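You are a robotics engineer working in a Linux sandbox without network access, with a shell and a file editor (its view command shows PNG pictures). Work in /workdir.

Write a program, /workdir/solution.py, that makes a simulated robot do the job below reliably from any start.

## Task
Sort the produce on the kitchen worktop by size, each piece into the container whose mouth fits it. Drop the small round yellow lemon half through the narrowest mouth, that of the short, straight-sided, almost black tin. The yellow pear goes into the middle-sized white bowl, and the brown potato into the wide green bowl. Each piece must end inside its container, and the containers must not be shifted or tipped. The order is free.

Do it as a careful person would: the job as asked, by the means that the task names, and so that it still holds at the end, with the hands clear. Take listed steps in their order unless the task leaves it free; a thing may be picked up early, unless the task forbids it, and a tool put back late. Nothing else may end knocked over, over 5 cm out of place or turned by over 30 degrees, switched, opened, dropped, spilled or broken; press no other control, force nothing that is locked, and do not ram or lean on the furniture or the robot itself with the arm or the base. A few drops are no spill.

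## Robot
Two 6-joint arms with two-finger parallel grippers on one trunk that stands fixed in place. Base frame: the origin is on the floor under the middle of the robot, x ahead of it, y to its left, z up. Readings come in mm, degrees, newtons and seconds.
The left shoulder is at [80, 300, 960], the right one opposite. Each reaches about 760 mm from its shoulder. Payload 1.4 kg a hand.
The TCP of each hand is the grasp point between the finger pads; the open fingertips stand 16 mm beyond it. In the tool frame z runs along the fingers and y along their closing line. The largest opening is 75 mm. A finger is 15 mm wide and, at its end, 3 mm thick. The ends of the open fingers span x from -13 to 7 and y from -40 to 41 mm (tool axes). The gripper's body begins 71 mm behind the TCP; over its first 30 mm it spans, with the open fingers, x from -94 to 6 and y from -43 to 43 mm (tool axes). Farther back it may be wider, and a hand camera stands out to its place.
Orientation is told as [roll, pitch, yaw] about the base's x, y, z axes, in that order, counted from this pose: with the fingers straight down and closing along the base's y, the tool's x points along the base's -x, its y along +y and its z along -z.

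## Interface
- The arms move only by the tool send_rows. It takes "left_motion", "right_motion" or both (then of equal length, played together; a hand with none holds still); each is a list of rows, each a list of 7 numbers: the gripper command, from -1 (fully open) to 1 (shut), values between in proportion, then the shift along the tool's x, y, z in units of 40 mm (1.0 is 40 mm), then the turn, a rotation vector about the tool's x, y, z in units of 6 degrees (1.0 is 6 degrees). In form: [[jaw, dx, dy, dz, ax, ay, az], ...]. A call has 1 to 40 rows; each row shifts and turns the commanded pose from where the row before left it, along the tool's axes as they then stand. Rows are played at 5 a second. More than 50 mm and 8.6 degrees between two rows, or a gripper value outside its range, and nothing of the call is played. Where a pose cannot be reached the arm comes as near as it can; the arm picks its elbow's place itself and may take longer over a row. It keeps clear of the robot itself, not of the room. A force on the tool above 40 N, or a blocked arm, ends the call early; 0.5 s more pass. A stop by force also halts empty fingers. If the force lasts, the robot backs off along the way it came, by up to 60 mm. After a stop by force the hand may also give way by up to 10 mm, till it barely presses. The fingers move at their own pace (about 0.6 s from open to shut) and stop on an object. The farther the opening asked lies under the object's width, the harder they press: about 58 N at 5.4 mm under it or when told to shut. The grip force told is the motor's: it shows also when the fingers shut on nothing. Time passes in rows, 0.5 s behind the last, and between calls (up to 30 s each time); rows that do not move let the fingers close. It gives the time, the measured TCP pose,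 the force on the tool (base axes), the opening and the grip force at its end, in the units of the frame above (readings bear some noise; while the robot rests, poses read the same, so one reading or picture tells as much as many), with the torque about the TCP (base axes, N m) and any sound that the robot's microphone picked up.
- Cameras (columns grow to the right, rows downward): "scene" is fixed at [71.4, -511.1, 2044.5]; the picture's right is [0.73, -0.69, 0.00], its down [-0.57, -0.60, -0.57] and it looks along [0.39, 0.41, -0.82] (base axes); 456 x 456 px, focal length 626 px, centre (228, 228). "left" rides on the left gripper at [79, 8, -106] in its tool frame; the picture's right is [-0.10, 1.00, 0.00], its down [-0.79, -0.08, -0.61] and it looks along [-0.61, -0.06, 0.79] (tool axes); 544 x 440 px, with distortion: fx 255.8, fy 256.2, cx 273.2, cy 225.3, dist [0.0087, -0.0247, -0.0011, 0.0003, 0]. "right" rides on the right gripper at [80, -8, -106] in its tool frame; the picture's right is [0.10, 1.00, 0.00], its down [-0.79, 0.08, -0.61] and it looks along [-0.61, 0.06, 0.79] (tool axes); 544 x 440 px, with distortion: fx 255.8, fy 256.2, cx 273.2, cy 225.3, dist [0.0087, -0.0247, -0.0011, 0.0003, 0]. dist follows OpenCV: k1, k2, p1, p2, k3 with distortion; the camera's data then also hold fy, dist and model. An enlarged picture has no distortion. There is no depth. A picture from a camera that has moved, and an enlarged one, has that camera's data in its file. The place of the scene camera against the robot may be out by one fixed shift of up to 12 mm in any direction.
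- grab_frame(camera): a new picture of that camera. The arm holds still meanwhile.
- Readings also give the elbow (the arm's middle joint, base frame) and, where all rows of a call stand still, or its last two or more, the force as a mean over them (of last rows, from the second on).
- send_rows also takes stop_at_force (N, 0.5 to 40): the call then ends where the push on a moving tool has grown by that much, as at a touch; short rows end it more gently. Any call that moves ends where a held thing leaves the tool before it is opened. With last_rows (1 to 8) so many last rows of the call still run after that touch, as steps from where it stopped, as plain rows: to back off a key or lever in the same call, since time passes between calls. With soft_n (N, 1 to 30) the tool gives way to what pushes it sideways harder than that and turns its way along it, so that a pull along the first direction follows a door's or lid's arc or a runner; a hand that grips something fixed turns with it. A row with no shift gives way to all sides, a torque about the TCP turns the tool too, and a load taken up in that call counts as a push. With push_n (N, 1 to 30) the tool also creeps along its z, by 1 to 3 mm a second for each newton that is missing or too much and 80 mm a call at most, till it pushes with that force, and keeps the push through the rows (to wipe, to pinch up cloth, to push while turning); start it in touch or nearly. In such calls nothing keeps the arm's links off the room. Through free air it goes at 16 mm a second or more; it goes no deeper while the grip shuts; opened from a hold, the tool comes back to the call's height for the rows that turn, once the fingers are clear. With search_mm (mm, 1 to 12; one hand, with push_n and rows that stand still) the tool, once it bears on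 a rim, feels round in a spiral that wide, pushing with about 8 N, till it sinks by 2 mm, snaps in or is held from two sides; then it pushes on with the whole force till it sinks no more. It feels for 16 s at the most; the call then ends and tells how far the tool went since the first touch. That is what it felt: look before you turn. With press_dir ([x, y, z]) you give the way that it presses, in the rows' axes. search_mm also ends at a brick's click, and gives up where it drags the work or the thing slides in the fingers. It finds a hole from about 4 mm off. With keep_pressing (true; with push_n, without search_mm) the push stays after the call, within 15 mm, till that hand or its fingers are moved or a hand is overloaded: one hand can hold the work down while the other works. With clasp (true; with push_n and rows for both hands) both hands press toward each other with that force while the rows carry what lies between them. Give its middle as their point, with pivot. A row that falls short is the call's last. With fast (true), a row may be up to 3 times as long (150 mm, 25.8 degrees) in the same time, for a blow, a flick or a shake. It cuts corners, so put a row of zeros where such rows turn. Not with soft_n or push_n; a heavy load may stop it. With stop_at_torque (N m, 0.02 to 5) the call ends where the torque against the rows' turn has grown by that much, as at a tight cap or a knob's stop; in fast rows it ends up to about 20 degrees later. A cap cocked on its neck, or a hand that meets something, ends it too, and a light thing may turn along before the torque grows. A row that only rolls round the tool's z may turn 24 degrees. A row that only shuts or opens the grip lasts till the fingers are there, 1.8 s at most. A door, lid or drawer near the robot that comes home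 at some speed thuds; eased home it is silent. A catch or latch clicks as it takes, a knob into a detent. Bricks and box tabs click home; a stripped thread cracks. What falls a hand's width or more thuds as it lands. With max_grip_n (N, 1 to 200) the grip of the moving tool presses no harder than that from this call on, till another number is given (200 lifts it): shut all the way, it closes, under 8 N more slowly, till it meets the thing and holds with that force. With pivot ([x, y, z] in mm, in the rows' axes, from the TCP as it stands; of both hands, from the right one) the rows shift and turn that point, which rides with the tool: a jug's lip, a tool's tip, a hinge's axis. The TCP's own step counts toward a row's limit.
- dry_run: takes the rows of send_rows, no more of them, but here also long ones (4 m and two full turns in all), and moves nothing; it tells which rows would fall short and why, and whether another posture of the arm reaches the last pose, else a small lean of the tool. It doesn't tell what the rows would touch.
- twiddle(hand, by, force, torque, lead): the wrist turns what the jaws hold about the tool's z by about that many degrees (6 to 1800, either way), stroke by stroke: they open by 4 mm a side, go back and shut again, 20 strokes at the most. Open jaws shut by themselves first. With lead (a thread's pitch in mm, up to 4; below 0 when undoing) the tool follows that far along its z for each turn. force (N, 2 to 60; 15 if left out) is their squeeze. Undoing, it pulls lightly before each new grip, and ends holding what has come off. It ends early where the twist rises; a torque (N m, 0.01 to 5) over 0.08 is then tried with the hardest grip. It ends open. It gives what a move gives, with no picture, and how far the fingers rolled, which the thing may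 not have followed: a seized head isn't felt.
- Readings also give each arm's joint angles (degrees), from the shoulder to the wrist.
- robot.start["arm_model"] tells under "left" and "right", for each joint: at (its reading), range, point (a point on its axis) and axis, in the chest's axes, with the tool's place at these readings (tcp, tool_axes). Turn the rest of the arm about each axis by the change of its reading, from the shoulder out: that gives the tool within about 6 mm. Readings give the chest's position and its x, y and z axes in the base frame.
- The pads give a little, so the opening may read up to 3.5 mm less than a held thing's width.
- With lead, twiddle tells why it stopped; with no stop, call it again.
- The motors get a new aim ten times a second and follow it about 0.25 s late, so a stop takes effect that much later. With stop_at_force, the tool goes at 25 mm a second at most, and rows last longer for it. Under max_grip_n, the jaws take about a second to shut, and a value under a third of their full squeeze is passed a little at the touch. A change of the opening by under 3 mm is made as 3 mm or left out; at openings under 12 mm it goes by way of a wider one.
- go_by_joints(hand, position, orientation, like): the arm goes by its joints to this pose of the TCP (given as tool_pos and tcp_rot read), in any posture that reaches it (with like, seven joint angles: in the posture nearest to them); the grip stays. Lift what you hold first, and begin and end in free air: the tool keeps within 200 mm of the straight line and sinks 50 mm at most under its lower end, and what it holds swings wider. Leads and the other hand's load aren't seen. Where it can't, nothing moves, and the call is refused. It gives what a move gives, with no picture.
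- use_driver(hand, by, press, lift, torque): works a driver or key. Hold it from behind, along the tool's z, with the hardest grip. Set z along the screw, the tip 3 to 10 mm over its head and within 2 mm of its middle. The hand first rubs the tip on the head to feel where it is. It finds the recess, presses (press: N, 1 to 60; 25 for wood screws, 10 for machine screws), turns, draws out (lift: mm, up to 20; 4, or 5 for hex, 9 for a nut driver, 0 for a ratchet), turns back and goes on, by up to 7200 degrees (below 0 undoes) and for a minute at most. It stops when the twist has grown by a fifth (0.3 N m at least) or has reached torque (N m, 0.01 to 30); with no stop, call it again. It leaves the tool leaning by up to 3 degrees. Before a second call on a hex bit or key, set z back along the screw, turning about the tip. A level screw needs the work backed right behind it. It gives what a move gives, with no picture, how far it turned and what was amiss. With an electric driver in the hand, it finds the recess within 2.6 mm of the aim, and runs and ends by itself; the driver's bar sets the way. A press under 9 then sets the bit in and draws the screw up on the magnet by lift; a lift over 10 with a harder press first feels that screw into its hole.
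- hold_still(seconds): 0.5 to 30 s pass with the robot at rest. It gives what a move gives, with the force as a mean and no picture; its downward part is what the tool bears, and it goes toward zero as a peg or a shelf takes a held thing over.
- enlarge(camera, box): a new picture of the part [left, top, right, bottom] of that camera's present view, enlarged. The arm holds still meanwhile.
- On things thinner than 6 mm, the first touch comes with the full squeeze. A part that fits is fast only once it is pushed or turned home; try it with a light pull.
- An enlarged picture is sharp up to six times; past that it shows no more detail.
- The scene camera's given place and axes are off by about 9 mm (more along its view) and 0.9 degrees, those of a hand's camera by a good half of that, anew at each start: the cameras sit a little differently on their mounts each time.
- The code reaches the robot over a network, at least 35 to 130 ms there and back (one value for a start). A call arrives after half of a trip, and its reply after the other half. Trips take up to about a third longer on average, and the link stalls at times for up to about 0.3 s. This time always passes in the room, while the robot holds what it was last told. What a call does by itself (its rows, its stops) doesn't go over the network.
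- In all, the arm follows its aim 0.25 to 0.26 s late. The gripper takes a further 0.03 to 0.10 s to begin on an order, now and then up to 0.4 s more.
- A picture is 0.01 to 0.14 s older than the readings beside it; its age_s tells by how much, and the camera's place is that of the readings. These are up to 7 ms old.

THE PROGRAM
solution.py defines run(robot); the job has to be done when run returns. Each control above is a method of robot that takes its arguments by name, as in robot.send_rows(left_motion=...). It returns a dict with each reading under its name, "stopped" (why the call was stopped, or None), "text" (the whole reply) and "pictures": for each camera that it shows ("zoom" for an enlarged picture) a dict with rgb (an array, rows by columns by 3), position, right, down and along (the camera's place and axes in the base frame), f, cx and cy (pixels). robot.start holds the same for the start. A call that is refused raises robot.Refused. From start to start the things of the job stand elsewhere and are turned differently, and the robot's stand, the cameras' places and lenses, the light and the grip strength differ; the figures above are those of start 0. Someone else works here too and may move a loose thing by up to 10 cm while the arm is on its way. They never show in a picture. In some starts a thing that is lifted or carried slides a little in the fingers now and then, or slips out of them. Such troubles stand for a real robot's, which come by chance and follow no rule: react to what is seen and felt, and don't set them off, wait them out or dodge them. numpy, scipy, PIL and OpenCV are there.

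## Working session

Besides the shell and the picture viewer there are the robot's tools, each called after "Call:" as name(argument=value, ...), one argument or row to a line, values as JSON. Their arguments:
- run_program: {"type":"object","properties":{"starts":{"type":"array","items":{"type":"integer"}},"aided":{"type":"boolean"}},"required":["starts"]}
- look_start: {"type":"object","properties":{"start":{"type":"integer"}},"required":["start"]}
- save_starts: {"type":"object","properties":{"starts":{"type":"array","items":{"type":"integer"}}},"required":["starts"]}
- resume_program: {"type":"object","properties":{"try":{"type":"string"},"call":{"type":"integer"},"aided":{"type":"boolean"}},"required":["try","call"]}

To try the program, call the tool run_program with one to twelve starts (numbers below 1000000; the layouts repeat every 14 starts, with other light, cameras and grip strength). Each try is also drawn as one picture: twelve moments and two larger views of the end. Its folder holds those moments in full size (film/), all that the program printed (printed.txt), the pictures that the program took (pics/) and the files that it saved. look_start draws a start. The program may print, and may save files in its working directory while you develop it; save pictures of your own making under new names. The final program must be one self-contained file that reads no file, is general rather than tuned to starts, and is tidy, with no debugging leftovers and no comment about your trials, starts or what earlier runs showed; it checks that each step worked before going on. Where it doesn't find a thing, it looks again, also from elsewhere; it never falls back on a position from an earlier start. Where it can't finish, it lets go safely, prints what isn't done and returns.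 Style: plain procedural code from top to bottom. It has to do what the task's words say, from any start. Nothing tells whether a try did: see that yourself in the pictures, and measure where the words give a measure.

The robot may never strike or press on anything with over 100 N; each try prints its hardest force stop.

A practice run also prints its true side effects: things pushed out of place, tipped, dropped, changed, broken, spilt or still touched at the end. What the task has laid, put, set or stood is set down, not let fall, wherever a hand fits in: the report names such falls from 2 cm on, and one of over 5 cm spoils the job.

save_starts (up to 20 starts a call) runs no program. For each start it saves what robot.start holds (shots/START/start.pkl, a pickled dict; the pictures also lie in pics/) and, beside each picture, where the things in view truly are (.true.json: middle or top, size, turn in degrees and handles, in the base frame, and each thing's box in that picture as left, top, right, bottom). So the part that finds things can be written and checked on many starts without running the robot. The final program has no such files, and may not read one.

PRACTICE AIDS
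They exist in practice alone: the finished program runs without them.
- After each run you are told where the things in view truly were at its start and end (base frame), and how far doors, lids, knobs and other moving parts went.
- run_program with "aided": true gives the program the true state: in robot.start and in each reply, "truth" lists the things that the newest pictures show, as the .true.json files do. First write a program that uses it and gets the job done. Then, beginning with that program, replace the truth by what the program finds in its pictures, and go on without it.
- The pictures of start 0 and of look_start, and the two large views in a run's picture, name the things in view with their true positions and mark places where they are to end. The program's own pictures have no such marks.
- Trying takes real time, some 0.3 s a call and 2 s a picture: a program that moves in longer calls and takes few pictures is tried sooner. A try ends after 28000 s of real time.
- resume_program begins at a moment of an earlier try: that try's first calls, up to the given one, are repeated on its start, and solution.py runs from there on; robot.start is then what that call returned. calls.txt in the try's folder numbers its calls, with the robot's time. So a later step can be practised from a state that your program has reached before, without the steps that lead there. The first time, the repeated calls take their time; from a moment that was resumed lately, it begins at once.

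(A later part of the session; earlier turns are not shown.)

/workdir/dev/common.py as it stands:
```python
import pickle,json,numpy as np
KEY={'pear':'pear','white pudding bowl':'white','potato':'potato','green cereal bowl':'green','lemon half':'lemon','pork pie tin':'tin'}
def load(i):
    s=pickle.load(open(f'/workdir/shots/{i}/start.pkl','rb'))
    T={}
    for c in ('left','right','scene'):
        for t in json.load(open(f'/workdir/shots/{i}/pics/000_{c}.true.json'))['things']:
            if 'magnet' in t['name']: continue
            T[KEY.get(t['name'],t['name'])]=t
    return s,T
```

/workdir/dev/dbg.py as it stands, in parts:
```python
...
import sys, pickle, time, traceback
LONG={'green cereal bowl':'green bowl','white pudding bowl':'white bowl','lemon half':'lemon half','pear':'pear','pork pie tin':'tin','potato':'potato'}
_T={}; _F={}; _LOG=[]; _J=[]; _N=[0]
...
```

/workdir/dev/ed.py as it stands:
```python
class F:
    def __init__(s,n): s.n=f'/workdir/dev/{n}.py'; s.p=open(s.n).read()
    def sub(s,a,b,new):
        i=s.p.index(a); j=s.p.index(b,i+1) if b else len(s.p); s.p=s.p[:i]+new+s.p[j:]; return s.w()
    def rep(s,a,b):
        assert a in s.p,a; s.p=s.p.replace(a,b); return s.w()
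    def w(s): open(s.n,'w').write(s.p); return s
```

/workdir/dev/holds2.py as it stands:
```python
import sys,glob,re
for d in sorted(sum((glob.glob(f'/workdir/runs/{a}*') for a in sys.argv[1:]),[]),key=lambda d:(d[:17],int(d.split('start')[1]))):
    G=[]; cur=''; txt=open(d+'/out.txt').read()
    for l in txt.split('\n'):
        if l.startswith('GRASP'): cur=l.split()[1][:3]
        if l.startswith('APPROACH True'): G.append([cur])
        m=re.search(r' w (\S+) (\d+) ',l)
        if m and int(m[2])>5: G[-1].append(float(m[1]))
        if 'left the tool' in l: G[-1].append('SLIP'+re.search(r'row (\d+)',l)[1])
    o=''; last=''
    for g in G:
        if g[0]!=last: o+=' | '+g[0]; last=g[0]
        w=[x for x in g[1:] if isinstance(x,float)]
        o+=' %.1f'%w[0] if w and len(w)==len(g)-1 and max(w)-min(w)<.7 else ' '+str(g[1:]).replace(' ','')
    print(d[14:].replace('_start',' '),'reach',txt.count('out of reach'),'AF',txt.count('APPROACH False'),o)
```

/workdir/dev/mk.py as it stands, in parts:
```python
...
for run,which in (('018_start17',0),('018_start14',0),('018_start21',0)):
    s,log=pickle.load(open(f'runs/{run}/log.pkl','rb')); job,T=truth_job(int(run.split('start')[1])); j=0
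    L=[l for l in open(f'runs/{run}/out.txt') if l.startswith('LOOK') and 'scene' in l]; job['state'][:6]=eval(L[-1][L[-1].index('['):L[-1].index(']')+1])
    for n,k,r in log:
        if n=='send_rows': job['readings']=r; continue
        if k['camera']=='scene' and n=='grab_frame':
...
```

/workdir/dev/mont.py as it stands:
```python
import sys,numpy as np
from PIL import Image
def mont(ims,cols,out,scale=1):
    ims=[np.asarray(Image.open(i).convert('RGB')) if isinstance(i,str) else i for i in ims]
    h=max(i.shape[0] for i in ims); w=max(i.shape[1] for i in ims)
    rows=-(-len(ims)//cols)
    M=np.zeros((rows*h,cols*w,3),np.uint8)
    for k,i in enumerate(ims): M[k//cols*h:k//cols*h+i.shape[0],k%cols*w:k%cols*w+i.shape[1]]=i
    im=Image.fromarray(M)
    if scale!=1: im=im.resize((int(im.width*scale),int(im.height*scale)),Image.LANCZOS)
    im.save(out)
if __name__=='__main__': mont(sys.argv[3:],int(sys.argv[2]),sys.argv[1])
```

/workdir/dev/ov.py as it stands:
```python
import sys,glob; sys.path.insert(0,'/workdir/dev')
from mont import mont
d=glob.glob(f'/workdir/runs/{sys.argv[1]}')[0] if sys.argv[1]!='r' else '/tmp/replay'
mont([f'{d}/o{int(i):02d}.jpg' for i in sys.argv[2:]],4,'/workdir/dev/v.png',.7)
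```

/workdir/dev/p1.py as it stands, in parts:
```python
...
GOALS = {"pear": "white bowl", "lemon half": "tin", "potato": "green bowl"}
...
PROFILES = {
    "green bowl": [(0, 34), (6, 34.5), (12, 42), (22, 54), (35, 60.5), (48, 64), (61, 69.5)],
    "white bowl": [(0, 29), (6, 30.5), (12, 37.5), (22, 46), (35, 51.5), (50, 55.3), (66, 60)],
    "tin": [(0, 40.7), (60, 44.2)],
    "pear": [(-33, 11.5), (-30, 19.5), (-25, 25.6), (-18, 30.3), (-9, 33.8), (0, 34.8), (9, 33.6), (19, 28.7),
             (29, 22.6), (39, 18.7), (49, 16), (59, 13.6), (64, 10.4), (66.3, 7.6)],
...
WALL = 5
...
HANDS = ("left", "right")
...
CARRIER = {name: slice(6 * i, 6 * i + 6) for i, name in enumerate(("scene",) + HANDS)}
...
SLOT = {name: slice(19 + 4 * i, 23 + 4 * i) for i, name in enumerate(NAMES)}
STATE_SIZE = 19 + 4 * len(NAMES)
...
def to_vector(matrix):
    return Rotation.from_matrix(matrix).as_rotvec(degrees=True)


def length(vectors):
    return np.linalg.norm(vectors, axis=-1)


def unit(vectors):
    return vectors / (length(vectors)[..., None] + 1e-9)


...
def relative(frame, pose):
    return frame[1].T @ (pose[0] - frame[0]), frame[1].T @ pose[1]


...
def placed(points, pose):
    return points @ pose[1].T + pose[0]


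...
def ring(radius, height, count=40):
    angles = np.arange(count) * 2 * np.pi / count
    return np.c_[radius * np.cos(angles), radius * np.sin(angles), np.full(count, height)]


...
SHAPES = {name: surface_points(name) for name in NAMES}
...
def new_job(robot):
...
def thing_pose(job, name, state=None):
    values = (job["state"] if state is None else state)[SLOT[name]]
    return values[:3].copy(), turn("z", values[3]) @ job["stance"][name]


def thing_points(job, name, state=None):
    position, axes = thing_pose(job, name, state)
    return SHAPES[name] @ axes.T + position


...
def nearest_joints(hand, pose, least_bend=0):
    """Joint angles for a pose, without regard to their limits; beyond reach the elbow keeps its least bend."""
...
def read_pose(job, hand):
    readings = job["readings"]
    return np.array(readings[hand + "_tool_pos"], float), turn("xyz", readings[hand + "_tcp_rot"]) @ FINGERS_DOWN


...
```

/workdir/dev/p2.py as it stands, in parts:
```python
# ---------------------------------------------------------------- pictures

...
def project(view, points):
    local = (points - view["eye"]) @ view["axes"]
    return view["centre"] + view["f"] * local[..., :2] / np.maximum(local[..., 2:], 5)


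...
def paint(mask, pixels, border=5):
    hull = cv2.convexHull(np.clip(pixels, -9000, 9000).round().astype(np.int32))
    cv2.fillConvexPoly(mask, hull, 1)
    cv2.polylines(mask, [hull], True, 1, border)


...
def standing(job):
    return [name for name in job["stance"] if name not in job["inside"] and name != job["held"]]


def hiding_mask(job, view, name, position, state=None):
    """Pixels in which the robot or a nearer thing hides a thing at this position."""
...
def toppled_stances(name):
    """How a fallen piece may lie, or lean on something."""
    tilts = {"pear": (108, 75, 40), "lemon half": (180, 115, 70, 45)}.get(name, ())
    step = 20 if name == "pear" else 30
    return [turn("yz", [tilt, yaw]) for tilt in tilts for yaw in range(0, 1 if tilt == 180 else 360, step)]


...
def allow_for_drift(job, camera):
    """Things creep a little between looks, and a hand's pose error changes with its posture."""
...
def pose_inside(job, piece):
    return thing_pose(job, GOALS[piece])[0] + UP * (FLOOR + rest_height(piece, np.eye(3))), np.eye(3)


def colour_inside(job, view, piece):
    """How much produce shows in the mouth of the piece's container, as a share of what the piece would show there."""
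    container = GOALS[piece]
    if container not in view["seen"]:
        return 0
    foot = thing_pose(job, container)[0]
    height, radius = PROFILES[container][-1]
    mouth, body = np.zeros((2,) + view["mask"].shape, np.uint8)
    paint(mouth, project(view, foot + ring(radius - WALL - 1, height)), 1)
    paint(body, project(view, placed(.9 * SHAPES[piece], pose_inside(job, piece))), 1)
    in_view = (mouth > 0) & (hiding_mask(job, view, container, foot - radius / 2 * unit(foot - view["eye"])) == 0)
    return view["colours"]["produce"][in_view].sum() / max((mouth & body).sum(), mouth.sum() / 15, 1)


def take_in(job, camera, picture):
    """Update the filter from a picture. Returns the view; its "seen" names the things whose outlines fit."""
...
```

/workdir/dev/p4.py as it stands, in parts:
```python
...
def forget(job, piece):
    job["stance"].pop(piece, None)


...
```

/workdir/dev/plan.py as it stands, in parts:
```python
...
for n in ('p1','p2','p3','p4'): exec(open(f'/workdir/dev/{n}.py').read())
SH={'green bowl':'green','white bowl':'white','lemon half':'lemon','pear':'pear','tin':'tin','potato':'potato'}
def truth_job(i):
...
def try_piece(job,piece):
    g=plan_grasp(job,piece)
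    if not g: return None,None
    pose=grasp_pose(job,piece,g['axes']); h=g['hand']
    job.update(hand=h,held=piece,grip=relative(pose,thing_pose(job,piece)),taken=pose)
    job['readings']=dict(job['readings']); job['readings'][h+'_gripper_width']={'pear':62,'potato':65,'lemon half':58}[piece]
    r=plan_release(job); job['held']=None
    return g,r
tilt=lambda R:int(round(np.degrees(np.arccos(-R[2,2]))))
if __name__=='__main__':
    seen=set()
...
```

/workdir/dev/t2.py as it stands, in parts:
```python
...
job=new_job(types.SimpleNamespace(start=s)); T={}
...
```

View /workdir/dev/v.png

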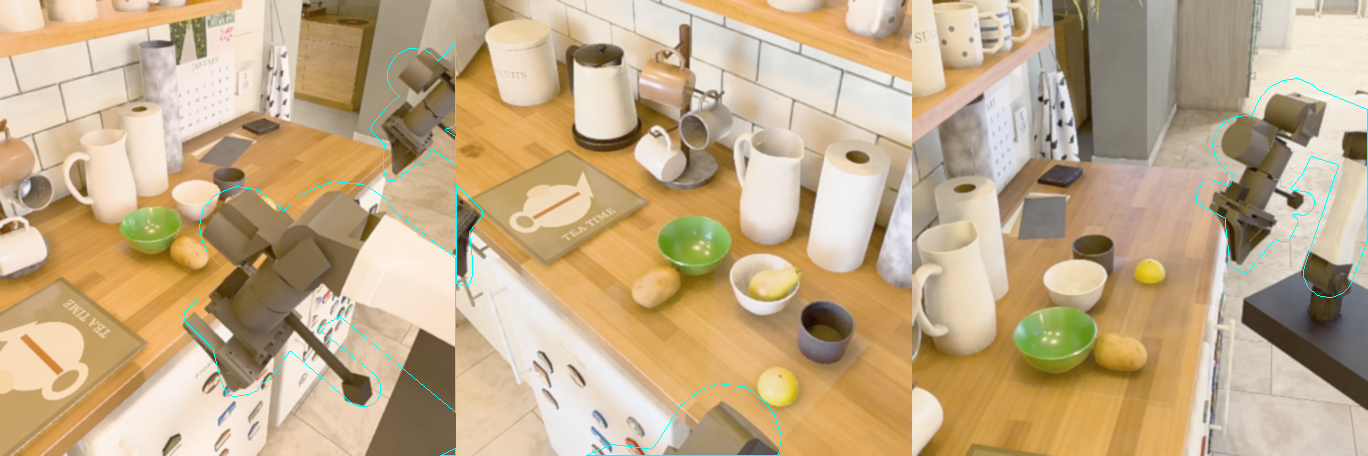

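```bash
cd /workdir && sed -i 's|foot - radius / 2 \* unit(foot - view\["eye"\])|foot - radius * unit(foot - view["eye"])|' dev/p2.py && cat > dev/ci.py <<'EOF'
import sys,glob,pickle,copy; sys.path.insert(0,'/workdir/dev')
from plan import *
from multiprocessing import Pool
cv2.setNumThreads(1)
LONG={'green cereal bowl':'green bowl','white pudding bowl':'white bowl','lemon half':'lemon half','pear':'pear','pork pie tin':'tin','potato':'potato'}
def one(d):
    s,log=pickle.load(open(d+'/log.pkl','rb')); T={}; out=[]
    def tr(r):
        for t in r.get('truth',[]):
            if t['name'] in LONG: T[LONG[t['name']]]=t
    tr(s); job=new_job(types.SimpleNamespace(start=s)); take_in(job,'scene',s['pictures']['scene'])
    for i,(n,k,r) in enumerate(log):
        tr(r)
        if n=='send_rows': job['readings']=r
        if n=='enlarge' and len(out)<40:
            for p in GOALS: forget(job,p)
            v=take_in(job,'scene',r['pictures']['zoom'])
            for p,c in GOALS.items():
                if c in v['seen']:
                    px=project(v,thing_points(job,c).mean(0))
                    if (px>60).all() and (px<v['size']-60).all():
                        ins=length(np.subtract(T[p]['centre'],T[c]['centre'])[:2])<40
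                        out.append((p,bool(ins),round(float(colour_inside(job,v,p)),2),d[14:],i))
    return out
def empty(i):
    s,T=load(i); job=new_job(types.SimpleNamespace(start=s)); v=take_in(job,'scene',s['pictures']['scene'])
    return [(p,False,round(float(colour_inside(job,v,p)),2),'s%d'%i,0) for p,c in GOALS.items() if c in v['seen']]
if __name__=='__main__':
    with Pool() as P:
        R=sum(P.map(one,sum((glob.glob(f'/workdir/runs/{a}*') for a in sys.argv[1:]),[])),[])+sum(P.map(empty,range(60)),[])
    for p in GOALS:
        a=sorted(r[2:] for r in R if r[0]==p and r[1]); b=sorted((r[2:] for r in R if r[0]==p and not r[1]),reverse=True)
        print(p,'in',len(a),a[:9]); print('   out',len(b),b[:7])
EOF
nproc; time OMP_NUM_THREADS=1 python3 dev/ci.py 016 017 018
```

```text
2
pear in 53 [(0.47, '018_start17', 112), (0.48, '018_start17', 139), (0.48, '018_start17', 165), (0.5, '018_start14', 23), (0.53, '018_start14', 28), (0.53, '018_start14', 136), (0.53, '018_start14', 154), (0.53, '018_start14', 172), (0.54, '018_start14', 159)]
   out 125 [(0.12, '018_start21', 100), (0.04, '018_start21', 57), (0.0, 's9', 0), (0.0, 's8', 0), (0.0, 's7', 0), (0.0, 's6', 0), (0.0, 's59', 0)]
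lemon half in 47 [(0.0, '018_start17', 165), (1.08, '017_start9', 48), (1.12, '017_start5', 48), (1.13, '018_start18', 172), (1.18, '017_start10', 50), (1.21, '018_start14', 136), (1.21, '018_start14', 177), (1.22, '018_start14', 141), (1.22, '018_start14', 159)]
   out 150 [(1.92, '018_start21', 81), (1.14, '018_start21', 57), (0.93, '018_start21', 28), (0.69, '018_start21', 23), (0.69, '017_start9', 5), (0.63, 's9', 0), (0.59, 's43', 0)]
potato in 28 [(0.78, '017_start19', 59), (0.95, '016_start8', 65), (0.97, '017_start3', 76), (0.98, '016_start0', 59), (0.99, '016_start1', 63), (0.99, '017_start5', 66), (1.0, '017_start7', 65), (1.01, '017_start23', 62), (1.01, '018_start21', 157)]
   out 143 [(0.3, 's48', 0), (0.21, 's28', 0), (0.19, 's37', 0), (0.14, 's40', 0), (0.14, 's22', 0), (0.13, 's32', 0), (0.11, '017_start2', 51)]
real	3m9.338s
user	5m58.793s
sys	0m1.139s
```

```bash
cd /workdir && cat > dev/ci2.py <<'EOF'
import sys,glob,pickle,copy; sys.path.insert(0,'/workdir/dev')
from ci import *
def crop(job,v,p,ins,tag):
    c=GOALS[p]; foot=thing_pose(job,c)[0]; h,r=PROFILES[c][-1]
    mouth,body=np.zeros((2,)+v['mask'].shape,np.uint8)
    paint(mouth,project(v,foot+ring(r-WALL-1,h)),1); paint(body,project(v,placed(.9*SHAPES[p],pose_inside(job,p))),1)
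    hid=hiding_mask(job,v,c,foot-r*unit(foot-v['eye']))
    px=project(v,foot+ring(r+8,h)); m=px.mean(0).astype(int); e=int(np.ptp(px,axis=0).max()/2)
    s=np.s_[max(m[1]-e,0):m[1]+e,max(m[0]-e,0):m[0]+e]
    return dict(p=p,ins=ins,tag=tag,rgb=v['rgb'][s].copy(),mouth=mouth[s].copy(),body=body[s].copy(),hid=hid[s].copy(),wood=job['wood']['scene'].copy(),val=float(colour_inside(job,v,p)))
def one(d):
    s,log=pickle.load(open(d+'/log.pkl','rb')); T={}; out=[]
    def tr(r):
        for t in r.get('truth',[]):
            if t['name'] in LONG: T[LONG[t['name']]]=t
    tr(s); job=new_job(types.SimpleNamespace(start=s)); take_in(job,'scene',s['pictures']['scene'])
    for i,(n,k,r) in enumerate(log):
        tr(r)
        if n=='send_rows': job['readings']=r
        if n=='enlarge' and len(out)<40:
            for p in GOALS: forget(job,p)
            v=take_in(job,'scene',r['pictures']['zoom'])
            for p,c in GOALS.items():
                if c in v['seen']:
                    px=project(v,thing_points(job,c).mean(0))
                    if (px>60).all() and (px<v['size']-60).all():
                        out.append(crop(job,v,p,bool(length(np.subtract(T[p]['centre'],T[c]['centre'])[:2])<40),d[14:].replace('start','')+':%d'%i))
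    return out
def empty(i):
    s,T=load(i); job=new_job(types.SimpleNamespace(start=s)); v=take_in(job,'scene',s['pictures']['scene'])
    return [crop(job,v,p,False,'s%d'%i) for p,c in GOALS.items() if c in v['seen']]
if __name__=='__main__':
    with Pool() as P:
        R=sum(P.map(one,sum((glob.glob(f'/workdir/runs/{a}*') for a in sys.argv[1:]),[])),[])+sum(P.map(empty,range(60)),[])
    pickle.dump(R,open('/workdir/dev/crops.pkl','wb'))
EOF
OMP_NUM_THREADS=1 python3 dev/ci2.py 016 017 018
cat > /tmp/a.py <<'EOF'
import pickle,cv2,numpy as np
R=pickle.load(open('/workdir/dev/crops.pkl','rb'))
def im(r):
    x=cv2.resize(np.clip(r['rgb'],0,255).astype(np.uint8),(140,140)); cv2.putText(x,r['tag'],(2,12),0,.4,(255,255,255)); cv2.putText(x,'%.2f'%r['val'],(2,136),0,.4,(255,255,255)); return x
L=[r for r in R if r['p']=='lemon half']
a=sorted([r for r in L if not r['ins']],key=lambda r:-r['val'])[:9]; b=sorted([r for r in L if r['ins']],key=lambda r:r['val'])
c=sorted([r for r in R if r['p']=='potato' and not r['ins']],key=lambda r:-r['val'])[:9]
cv2.imwrite('/workdir/dev/v.png',np.vstack([np.hstack([im(r) for r in x]) for x in (a,b[:9],b[9::4][:9],c)])[...,::-1])
EOF
python3 /tmp/a.py
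```

```text
(no output)
```

View /workdir/dev/v.png

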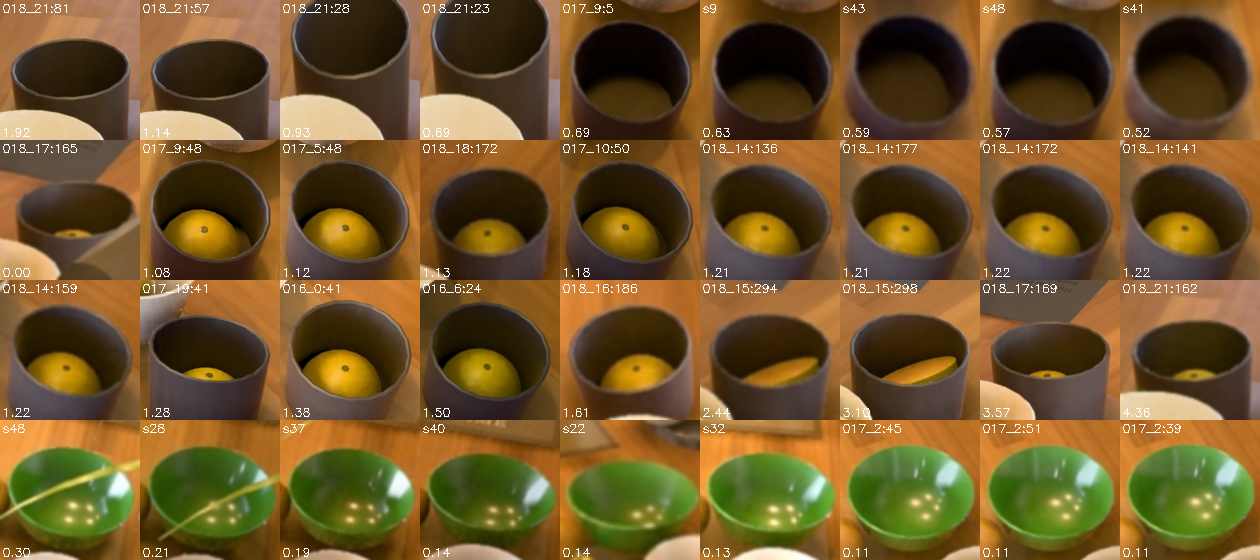

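```bash
cd /workdir && cat > /tmp/b.py <<'EOF'
import pickle,cv2,numpy as np
R=pickle.load(open('/workdir/dev/crops.pkl','rb'))
ramp=lambda v,a,b:np.clip((v-a)/(b-a),0,1)
for r in R:
    red,g,b=np.log(r['rgb'][(r['mouth']>0)&(r['hid']==0)]+15).T
    r['t']=(np.c_[red-g,g-b,g]-r['wood']).T; r['den']=max((r['mouth']&r['body']).sum(),r['mouth'].sum()/15,1)
for ya,la in ((-.3,-.7),(-.3,-.55),(-.3,-.4),(-.3,-.25),(-.2,-.4),(-.4,-.4)):
    o=''
    for p in ('pear','lemon half','potato'):
        V=[(r['ins'],(ramp(r['t'][0],-.5,-.38)*ramp(r['t'][1],ya,ya+.2)*ramp(r['t'][1]+r['t'][2],la,la+.25)).sum()/r['den']) for r in R if r['p']==p]
        o+=' | %s in %s out %s'%(p[:3],np.round(sorted(v for i,v in V if i)[:3],2),np.round(sorted(v for i,v in V if not i)[-3:],2))
    print(ya,la,o)
EOF
python3 /tmp/b.py
```

```text
-0.3 -0.7  | pea in [0.47 0.48 0.48] out [0.   0.05 0.12] | lem in [0.   0.18 1.02] out [0.1  0.14 0.19] | pot in [0.78 0.96 0.99] out [0.19 0.21 0.3 ]
-0.3 -0.55  | pea in [0.47 0.48 0.48] out [0.   0.05 0.12] | lem in [0.   0.01 0.57] out [0. 0. 0.] | pot in [0.78 0.91 0.98] out [0.19 0.21 0.3 ]
-0.3 -0.4  | pea in [0.46 0.47 0.48] out [0.   0.05 0.12] | lem in [0.   0.   0.49] out [0. 0. 0.] | pot in [0.76 0.85 0.95] out [0.19 0.21 0.3 ]
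-0.3 -0.25  | pea in [0.46 0.47 0.47] out [0.   0.05 0.12] | lem in [0.   0.   0.48] out [0. 0. 0.] | pot in [0.68 0.72 0.84] out [0.19 0.21 0.3 ]
-0.2 -0.4  | pea in [0.4  0.41 0.42] out [0. 0. 0.] | lem in [0.   0.   0.49] out [0. 0. 0.] | pot in [0.64 0.75 0.83] out [0.16 0.17 0.25]
-0.4 -0.4  | pea in [0.54 0.57 0.57] out [0.39 0.76 0.91] | lem in [0.   0.   0.49] out [0. 0. 0.] | pot in [0.86 0.95 1.03] out [0.21 0.25 0.34]
```

```bash
cd /workdir/dev && PYTHONPATH=. python3 - <<'EOF'
from ed import F
f=F('p2')
f.rep('"produce": warm * ramp(yellower, -.3, -.1) * ramp(lighter, -1, -.7),','"produce": warm * ramp(yellower, -.25, -.05) * ramp(lighter + yellower, -.5, -.25),')
EOF
cat > peer.py <<'EOF'

# ======== force the hand look (development only)
_ci=colour_inside
def colour_inside(job,view,piece):
    r=_ci(job,view,piece); print('CI',piece,view['camera'],round(float(r),2))
    return r if view['camera']!='scene' else 0
EOF
cat > build.sh <<'EOF'
cd /workdir; cat dev/p1.py dev/p2.py dev/p3.py dev/p4.py > solution.py; [ -n "$1" ] && [ "$1" != dbg ] && cat dev/$1.py >> solution.py; [ -n "$1" ] && cat dev/dbg.py >> solution.py; python3 -c "import ast;ast.parse(open('solution.py').read())"; wc -l solution.py
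EOF
sh build.sh peer
```

```text
1367 solution.py
```

Call:
run_program(
  starts=[2,17,21,39,24,6],
  aided=true,
)

```text
start 2: the program ran to its end; ended at 183 s after 100 calls; force stops 0; side effects: none; picture: runs/020_start2/film.png
truly, at the start (base frame, mm): pear middle [604.0, 36.0, 969.0], turned 3.0 degrees; white pudding bowl middle [724.0, 31.0, 953.0], turned 3.0 degrees; potato middle [597.0, 175.0, 946.0], turned 3.0 degrees; green cereal bowl middle [706.0, 191.0, 951.0], turned 3.0 degrees; lemon half middle [611.0, -104.0, 936.0], turned 3.0 degrees; pork pie tin middle [730.0, -98.0, 950.0], turned 3.0 degrees; desert magnet middle [448.0, 266.0, 715.0], turned -87.0 degrees; harbour magnet middle [475.0, -291.0, 705.0], turned -87.0 degrees; highlands magnet middle [483.0, -458.0, 714.0], turned -87.0 degrees; castle magnet middle [479.0, -380.0, 661.0], turned -87.0 degrees; forest magnet middle [471.0, -213.0, 651.0], turned -87.0 degrees; glacier magnet middle [457.0, 81.0, 745.0], turned -87.0 degrees; zoo magnet middle [475.0, -291.0, 629.0], turned -87.0 degrees; vineyard magnet middle [441.0, 395.0, 642.0], turned -87.0 degrees; lakes magnet middle [487.0, -539.0, 745.0], turned -87.0 degrees; safari magnet middle [451.0, 204.0, 620.0], turned -87.0 degrees
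truly, at the end (base frame, mm): pear middle [726.0, 29.0, 975.0], turned 7.0 degrees; white pudding bowl middle [724.0, 31.0, 953.0], turned 3.0 degrees; potato middle [708.0, 190.0, 952.0], turned -15.0 degrees; green cereal bowl middle [708.0, 190.0, 951.0], turned 3.0 degrees; lemon half middle [728.0, -100.0, 940.0], turned -2.0 degrees; pork pie tin middle [730.0, -99.0, 950.0], turned 3.0 degrees; desert magnet middle [448.0, 266.0, 715.0], turned -87.0 degrees; small glass board middle [619.0, 537.0, 917.0], turned 3.0 degrees; harbour magnet middle [475.0, -291.0, 705.0], turned -87.0 degrees; glacier magnet middle [457.0, 81.0, 745.0], turned -87.0 degrees; highlands magnet middle [483.0, -458.0, 714.0], turned -87.0 degrees; large glass board middle [643.0, 47.0, 917.0], turned 3.0 degrees; lakes magnet middle [487.0, -539.0, 745.0], turned -87.0 degrees
in 3

start 17: the program ran to its end; ended at 162 s after 87 calls; force stops 0; side effects: none; picture: runs/020_start17/film.png
truly, at the start (base frame, mm): pear middle [622.0, -85.0, 972.0], turned -5.0 degrees; white pudding bowl middle [741.0, -105.0, 956.0], turned -5.0 degrees; potato middle [633.0, 54.0, 949.0], turned -5.0 degrees; green cereal bowl middle [744.0, 55.0, 953.0], turned -5.0 degrees; lemon half middle [611.0, -225.0, 939.0], turned -5.0 degrees; pork pie tin middle [730.0, -235.0, 953.0], turned -5.0 degrees; harbour magnet middle [452.0, -393.0, 708.0], turned -95.0 degrees; desert magnet middle [497.0, 163.0, 718.0], turned -95.0 degrees; forest magnet middle [458.0, -314.0, 654.0], turned -95.0 degrees; vineyard magnet middle [508.0, 293.0, 645.0], turned -95.0 degrees; zoo magnet middle [452.0, -393.0, 632.0], turned -95.0 degrees; castle magnet middle [444.0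, -481.0, 664.0], turned -95.0 degrees; highlands magnet middle [438.0, -559.0, 717.0], turned -95.0 degrees; fjord magnet middle [458.0, -314.0, 578.0], turned -95.0 degrees; glacier magnet middle [482.0, -22.0, 748.0], turned -95.0 degrees; small glass board middle [703.0, 410.0, 920.0], turned -5.0 degrees
truly, at the end (base frame, mm): pear middle [743.0, -101.0, 978.0], turned -13.0 degrees; white pudding bowl middle [741.0, -105.0, 956.0], turned -5.0 degrees; potato middle [746.0, 51.0, 955.0], turned -11.0 degrees; green cereal bowl middle [744.0, 55.0, 953.0], turned -5.0 degrees; pork pie tin middle [731.0, -235.0, 953.0], turned -5.0 degrees; harbour magnet middle [452.0, -393.0, 708.0], turned -95.0 degrees; small glass board middle [703.0, 410.0, 920.0], turned -5.0 degrees; desert magnet middle [497.0, 163.0, 718.0], turned -95.0 degrees; large glass board middle [663.0, -79.0, 920.0], turned -5.0 degrees
in 3

start 21: the program ran to its end; ended at 167 s after 86 calls; force stops 0; side effects: none; picture: runs/020_start21/film.png
truly, at the start (base frame, mm): pear middle [422.0, -463.0, 965.0], turned -47.0 degrees; white pudding bowl middle [496.0, -558.0, 949.0], turned -47.0 degrees; potato middle [525.0, -368.0, 942.0], turned -47.0 degrees; green cereal bowl middle [607.0, -442.0, 947.0], turned -47.0 degrees; lemon half middle [319.0, -558.0, 932.0], turned -47.0 degrees; pork pie tin middle [400.0, -646.0, 946.0], turned -47.0 degrees; harbour magnet middle [88.0, -573.0, 701.0], turned -137.0 degrees; large glass board middle [456.0, -486.0, 913.0], turned -47.0 degrees; forest magnet middle [146.0, -520.0, 647.0], turned -137.0 degrees; highlands magnet middle [-34.0, -686.0, 710.0], turned -137.0 degrees; castle magnet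 middle [23.0, -633.0, 657.0], turned -137.0 degrees; zoo magnet middle [88.0, -573.0, 625.0], turned -137.0 degrees; glacier magnet middle [363.0, -321.0, 741.0], turned -137.0 degrees; lakes magnet middle [-94.0, -741.0, 741.0], turned -137.0 degrees; fjord magnet middle [146.0, -520.0, 571.0], turned -137.0 degrees; islands magnet middle [-37.0, -688.0, 635.0], turned -137.0 degrees
truly, at the end (base frame, mm): pear middle [490.0, -552.0, 971.0], turned -55.0 degrees; white pudding bowl middle [496.0, -558.0, 949.0], turned -47.0 degrees; potato middle [604.0, -442.0, 948.0], turned -9.0 degrees; green cereal bowl middle [606.0, -440.0, 947.0], turned -49.0 degrees; pork pie tin middle [400.0, -646.0, 946.0], turned -47.0 degrees; large glass board middle [456.0, -486.0, 913.0], turned -47.0 degrees; glacier magnet middle [363.0, -321.0, 741.0], turned -137.0 degrees; desert magnet middle [499.0, -196.0, 711.0], turned -137.0 degrees
in 3

start 39: the program ran to its end; ended at 161 s after 91 calls; force stops 0; side effects: none; picture: runs/020_start39/film.png
truly, at the start (base frame, mm): pear middle [623.0, 74.0, 957.0], turned 7.0 degrees; white pudding bowl middle [743.0, 78.0, 940.0], turned 7.0 degrees; potato middle [606.0, 213.0, 933.0], turned 7.0 degrees; green cereal bowl middle [714.0, 236.0, 938.0], turned 7.0 degrees; lemon half middle [640.0, -65.0, 923.0], turned 7.0 degrees; pork pie tin middle [759.0, -51.0, 937.0], turned 7.0 degrees; desert magnet middle [451.0, 292.0, 702.0], turned -83.0 degrees; harbour magnet middle [518.0, -262.0, 692.0], turned -83.0 degrees; glacier magnet middle [473.0, 108.0, 732.0], turned -83.0 degrees; highlands magnet middle [538.0, -427.0, 701.0], turned -83.0 degrees; castle magnet middle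 [529.0, -349.0, 648.0], turned -83.0 degrees; vineyard magnet middle [435.0, 421.0, 629.0], turned -83.0 degrees; safari magnet middle [458.0, 231.0, 607.0], turned -83.0 degrees; lakes magnet middle [548.0, -507.0, 732.0], turned -83.0 degrees; forest magnet middle [508.0, -183.0, 638.0], turned -83.0 degrees; zoo magnet middle [518.0, -261.0, 616.0], turned -83.0 degrees
truly, at the end (base frame, mm): pear middle [746.0, 75.0, 963.0], turned 8.0 degrees; white pudding bowl middle [744.0, 78.0, 940.0], turned 7.0 degrees; potato middle [717.0, 236.0, 939.0], turned -6.0 degrees; green cereal bowl middle [715.0, 236.0, 938.0], turned 7.0 degrees; lemon half middle [761.0, -51.0, 927.0], turned 1.0 degrees; pork pie tin middle [757.0, -52.0, 937.0], turned 7.0 degrees; desert magnet middle [451.0, 292.0, 702.0], turned -83.0 degrees; small glass board middle [602.0, 575.0, 905.0], turned 7.0 degrees; glacier magnet middle [473.0, 108.0, 732.0], turned -83.0 degrees; harbour magnet middle [518.0, -262.0, 692.0], turned -83.0 degrees; large glass board middle [661.0, 89.0, 905.0], turned 7.0 degrees
in 3

start 24: the program ran to its end; ended at 363 s after 198 calls; force stops 0; side effects: none; picture: runs/020_start24/film.png
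truly, at the start (base frame, mm): pear middle [618.0, 71.0, 958.0], turned 4.0 degrees; white pudding bowl middle [740.0, 85.0, 942.0], turned -80.0 degrees; potato middle [607.0, 211.0, 935.0], turned 4.0 degrees; green cereal bowl middle [716.0, 229.0, 939.0], turned 4.0 degrees; lemon half middle [628.0, -68.0, 925.0], turned 4.0 degrees; pork pie tin middle [748.0, -59.0, 939.0], turned 4.0 degrees; desert magnet middle [456.0, 297.0, 703.0], turned -86.0 degrees; harbour magnet middle [497.0, -259.0, 693.0], turned -86.0 degrees; highlands magnet middle [510.0, -425.0, 702.0], turned -86.0 degrees; glacier magnet middle [469.0, 112.0, 733.0], turned -86.0 degrees; castle magnet middle [504.0, -347.0, 649.0], turned -86.0 degrees; lakes magnet middle [516.0, -506.0, 733.0], turned -86.0 degrees; zoo magnet middle [497.0, -259.0, 617.0], turned -86.0 degrees; forest magnet middle [491.0, -180.0, 639.0], turned -86.0 degrees; safari magnet middle [460.0, 236.0, 608.0], turned -86.0 degrees; vineyard magnet middle [446.0, 427.0, 630.0], turned -86.0 degrees
truly, at the end (base frame, mm): pear middle [741.0, 83.0, 964.0], turned 13.0 degrees; white pudding bowl middle [740.0, 85.0, 942.0], turned -80.0 degrees; potato middle [717.0, 230.0, 941.0], turned -2.0 degrees; green cereal bowl middle [716.0, 229.0, 939.0], turned 4.0 degrees; lemon half middle [744.0, -60.0, 929.0], turned 2.0 degrees; pork pie tin middle [745.0, -60.0, 939.0], turned 4.0 degrees; desert magnet middle [456.0, 297.0, 703.0], turned -86.0 degrees; harbour magnet middle [497.0, -259.0, 693.0], turned -86.0 degrees; glacier magnet middle [469.0, 112.0, 733.0], turned -86.0 degrees; large glass board middle [657.0, 84.0, 906.0], turned 4.0 degrees; highlands magnet middle [510.0, -425.0, 702.0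], turned -86.0 degrees; small glass board middle [620.0, 573.0, 906.0], turned 4.0 degrees; lakes magnet middle [516.0, -506.0, 733.0], turned -86.0 degrees
in 2

start 6: the program ran to its end; ended at 157 s after 86 calls; force stops 0; side effects: none; picture: runs/020_start6/film.png
truly, at the start (base frame, mm): pear middle [627.0, -9.0, 959.0], turned 0.0 degrees; white pudding bowl middle [747.0, -19.0, 943.0], turned 0.0 degrees; potato middle [626.0, 131.0, 936.0], turned 0.0 degrees; green cereal bowl middle [736.0, 141.0, 941.0], turned 0.0 degrees; lemon half middle [628.0, -149.0, 926.0], turned 0.0 degrees; pork pie tin middle [748.0, -149.0, 940.0], turned 0.0 degrees; harbour magnet middle [484.0, -330.0, 695.0], turned -90.0 degrees; desert magnet middle [481.0, 228.0, 705.0], turned -90.0 degrees; forest magnet middle [483.0, -251.0, 641.0], turned -90.0 degrees; castle magnet middle [484.0, -419.0, 651.0], turned -90.0 degrees; highlands magnet middle [484.0, -497.0, 704.0], turned -90.0 degrees; zoo magnet middle [484.0, -330.0, 619.0], turned -90.0 degrees; vineyard magnet middle [481.0, 357.0, 632.0], turned -90.0 degrees; glacier magnet middle [482.0, 42.0, 735.0], turned -90.0 degrees; safari magnet middle [482.0, 166.0, 610.0], turned -90.0 degrees; lakes magnet middle [485.0, -578.0, 735.0], turned -90.0 degrees
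truly, at the end (base frame, mm): pear middle [747.0, -18.0, 965.0], turned -9.0 degrees; white pudding bowl middle [746.0, -19.0, 943.0], turned 0.0 degrees; potato middle [737.0, 138.0, 942.0], turned -14.0 degrees; green cereal bowl middle [739.0, 140.0, 941.0], turned 0.0 degrees; lemon half middle [749.0, -150.0, 930.0], turned -2.0 degrees; pork pie tin middle [747.0, -149.0, 940.0], turned 0.0 degrees; harbour magnet middle [484.0, -330.0, 695.0], turned -90.0 degrees; desert magnet middle [481.0, 228.0, 705.0], turned -90.0 degrees; small glass board middle [665.0, 491.0, 907.0], turned 0.0 degrees
in 3
```

```bash
cd /workdir; python3 dev/summ.py 020 | cut -c1-200; for d in runs/020*; do echo $d $(grep '^CI' $d/out.txt | sed 's/CI //; s/ half//; s/scene/s/' | tr '\n' ';'); done; python3 dev/holds2.py 020; for p in pea lem pot; do python3 dev/story.py 020_start24 $p; done
```

```text
020_start2 calls 100 slips 0 noappr 0 nograsp 0 norel 0 stops 0 reach 0 shift 0 1 2 in 2/6/0 2/4/0 0/0/8 col [1.25, 1.04, 1.13] fall ['34', '49', '21'] 
020_start6 calls 86 slips 0 noappr 0 nograsp 0 norel 0 stops 0 reach 0 shift 1 1 3 in 1/6/0 2/4/0 2/6/0 col [1.2, 1.13, 1.17] fall ['40', '49', '23'] 
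020_start17 calls 87 slips 0 noappr 0 nograsp 0 norel 0 stops 0 reach 0 shift 0 1 0 in 4/6/0 2/4/0 4/6/0 col [1.4, 1.06, 1.29] fall ['29', '53', '39'] 
020_start21 calls 86 slips 0 noappr 0 nograsp 0 norel 0 stops 0 reach 1 shift 0 0 2 in 8/6/0 1/4/0 2/0/7 col [1.35, 1.12, 1.19] fall ['14', '41', '9'] 
020_start24 calls 198 slips 0 noappr 0 nograsp 0 norel 0 stops 0 reach 0 shift 0 3 0 in 2/6/0 1/4/0 1/6/0 col [1.13, 1.04] fall ['29', '49', '15'] 
020_start39 calls 91 slips 0 noappr 0 nograsp 0 norel 0 stops 0 reach 0 shift 1 2 1 in 3/5/1 4/4/0 2/6/0 col [1.16, 1.23, 1.21] fall ['26', '49', '14'] 
runs/020_start17 pear s 0.62;pear s 0.6;pear right 1.4;lemon s 0.06;lemon s 0.27;lemon right 1.06;potato s 0.0;potato s 0.0;potato left 1.29;
runs/020_start2 pear s 1.07;pear s 1.01;pear left 1.25;lemon s 0.0;lemon s 1.08;lemon s 1.08;lemon right 1.04;potato s 1.05;potato s 1.05;potato left 1.13;
runs/020_start21 pear s 1.09;pear s 1.08;pear right 1.35;lemon s 4.39;lemon s 3.92;lemon right 1.12;potato s 0.95;potato s 0.97;potato right 1.19;
runs/020_start24 pear s 1.09;pear s 1.03;pear left 1.13;lemon s 1.08;lemon s 1.09;lemon right 0.0;potato s 1.0;potato s 1.0;potato left 1.04;
runs/020_start39 pear s 1.12;pear s 1.1;pear left 1.16;lemon s 1.36;lemon s 1.38;lemon right 1.23;potato s 1.14;potato s 1.14;potato left 1.21;
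runs/020_start6 pear s 1.09;pear s 1.07;pear right 1.2;lemon s 1.19;lemon s 1.2;lemon right 1.13;potato s 0.97;potato s 0.96;potato left 1.17;
020 2 reach 0 AF 0  | pea 63.6 | lem [58.0,56.8,56.8,56.8] 58.5 | pot 63.8
020 6 reach 0 AF 0  | pea 61.8 | lem 59.0 | pot 65.5
020 17 reach 0 AF 0  | pea 62.4 | lem 59.8 | pot 64.7
020 21 reach 1 AF 0  | pea 62.7 | lem 58.5 | pot 65.2
020 24 reach 0 AF 0  | pea 63.5 | lem 58.5 | pot 65.4
020 39 reach 0 AF 0  | pea [63.4,62.4,62.4,62.0,62.0,62.0,62.0,62.0] | lem 58.7 | pot 65.3
020_start24 pea  T([618,71,958],0,4) s0:.96([615,87,951],0)
 Gl h-21 t56 AT #14w63.5 LT T([741,83,964],0,13) s8: s9: s10: c1.13
020_start24 lem  T([628,-68,925],0,4) s0:.0([625,-66,893],0)
 Gr h22 t48 AT #40w58.5 LT T([744,-60,929],0,2) s17: s18: s19:.59 s20:.08 s21:.04 s22: s23:.03 s24: s25:.53 s26:.35 s27:.0 s28:.24 s29:.27 s30: s31:.27 s32:.17 s33:.44 s34:.2 s35:.07 s36:.01 s37: s38:.01 s39:.15 s40: s41: s42: s43: s44:.0 s45:.03 s46: s47:.0 s48:.54 s49:.34 s50: s51:.23 s52:.41 s53: s54:.28 s55: s56:.47 s57:.0 s58:.03 s59: s60:.02 s61: s62:.46 s63:.26 s64:.01 s65:.21 s66:.4 s67: s68:.35 s69: s70:.46
020_start24 pot  T([607,211,935],0,4) s0:.89([605,223,940],0) s19:.93([646,219,939],0) s20:.91([604,214,939],0) s33:.66
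 Gl h-1 t52 AT #105w65.4 LT T([717,230,941],0,-2) s40:.48 s41:.47 s42:.49 c1.04
```

```bash
cd /workdir && grep -n -A3 -B8 '^LOOK 19 ' runs/020_start24/out.txt | cut -c1-260; python3 dev/ov.py 020_start24 10 19 16
```

```text
122-       err [ 2.9 -2.4  2.1] W -0.18
123-  #56 t96 r n19 at [ 667.1  -58.7 1104.5] tilt 57 F [-5 -2 -2] w 68.4 0  
124-       err [ 0.9 -1.6  1.8] W -0.22
125-   search green bowl was [0.12 0.69] 0.55 ([781.0, 272.0, 914.0], 0) T ([716.0, 229.0, 939.0], 0, 4.0)
126-   search white bowl was [0.01 0.62] 0.4 ([916.0, 565.0, 918.0], 0) T ([740.0, 85.0, 942.0], 0, -80.0)
127-   search tin was [0.04 1.  ] 0.52 ([789.0, -64.0, 918.0], 0) T ([745.0, -60.0, 939.0], 0, 4.0)
128-   search potato was [0.24 0.39] 0.93 ([646.0, 219.0, 939.0], 0) T ([607.0, 211.0, 935.0], 0, 4.0)
129-   search lemon half was [0 0] 0.59 ([849.0, 190.0, 946.0], 116) T ([744.0, -60.0, 929.0], 0, 2.0)
130:LOOK 19 right z912.7 [14.0, -0.5, 2.7, -0.2, 3.7, -1.2]  gre 0.14/0.5[-5,4,4] whi 0.01/0.7[-5,4,4] tin 0.05/1.0[-4,3,4] pot 0.92/0.6[39,8,4]
131-  #58 t102 r n19 at [ 316.4 -300.1 1090.3] tilt 30 F [2 1 2] w 68.4 0  
132-       err [-3.6 -0.1  2.6] W -0.38
133-CI lemon half right 0.0
```

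View /workdir/dev/v.png

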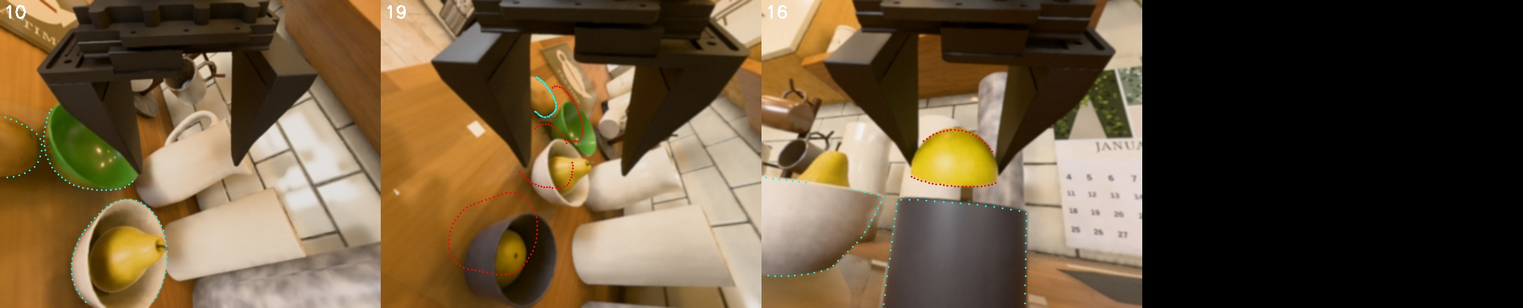

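```bash
cd /workdir/dev && PYTHONPATH=. python3 - <<'EOF'
from ed import F
f=F('p2')
f.sub('def allow_for_drift','def pose_inside','''def allow_for_drift(job, camera):
    """Things creep a little between looks, and a hand's pose error changes with its posture, most with its roll."""
    drift = np.zeros(STATE_SIZE)
    for name in standing(job):
        drift[SLOT[name]] = (.7, .7, .1, 1) if name in GOALS else (.4, .4, .1, 0)
    if camera in HANDS:
        pose = read_pose(job, camera)
        last = job["last look"].get(camera, pose)
        shift, twist = relative(last, pose)
        roll = nearest_joints(camera, pose)[5] - nearest_joints(camera, last)[5]
        change = min(2, .03 + length(shift) / 250 + length(to_vector(twist)) / 40) + (roll / 18) ** 2
        drift[CARRIER[camera]] = np.repeat([1.5, .5], 3) * change ** .5
        job["last look"][camera] = pose
    job["cov"] = job["cov"] + np.diag(drift ** 2)


''')
EOF
cat > slip2.py <<'EOF'

# ======== forced drops of the lemon in the carry (development only)
_play=play; _LEFT={'lemon half':2}; _RNG=[]; _PH={}
def play(job,hand,commands,**o):
    p=job['held']
    if not _RNG: _RNG.append(np.random.default_rng(int(abs(job['robot'].start['pictures']['scene']['rgb'][::7,::7].sum()))))
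    if not p: _PH.clear()
    elif job['opening'][hand]==0 and len(commands)>4 and _LEFT.get(p):
        _PH['n']=_PH.get('n',0)+1
        if _PH['n']==2:
            _LEFT[p]-=1; k=int(_RNG[0].integers(len(commands)*.2,len(commands)*.65))
            if k: _play(job,hand,commands[:k])
            job['opening'][hand]=75; _play(job,hand,commands[k:k+1]+commands[k:k+1]); job['opening'][hand]=40; _play(job,hand,[job['command'][hand]]*3)
            print('FORCED',p,_PH['n'],k,len(commands)); return False
    return _play(job,hand,commands,**o)
EOF
sh build.sh slip2
```

```text
1378 solution.py
```

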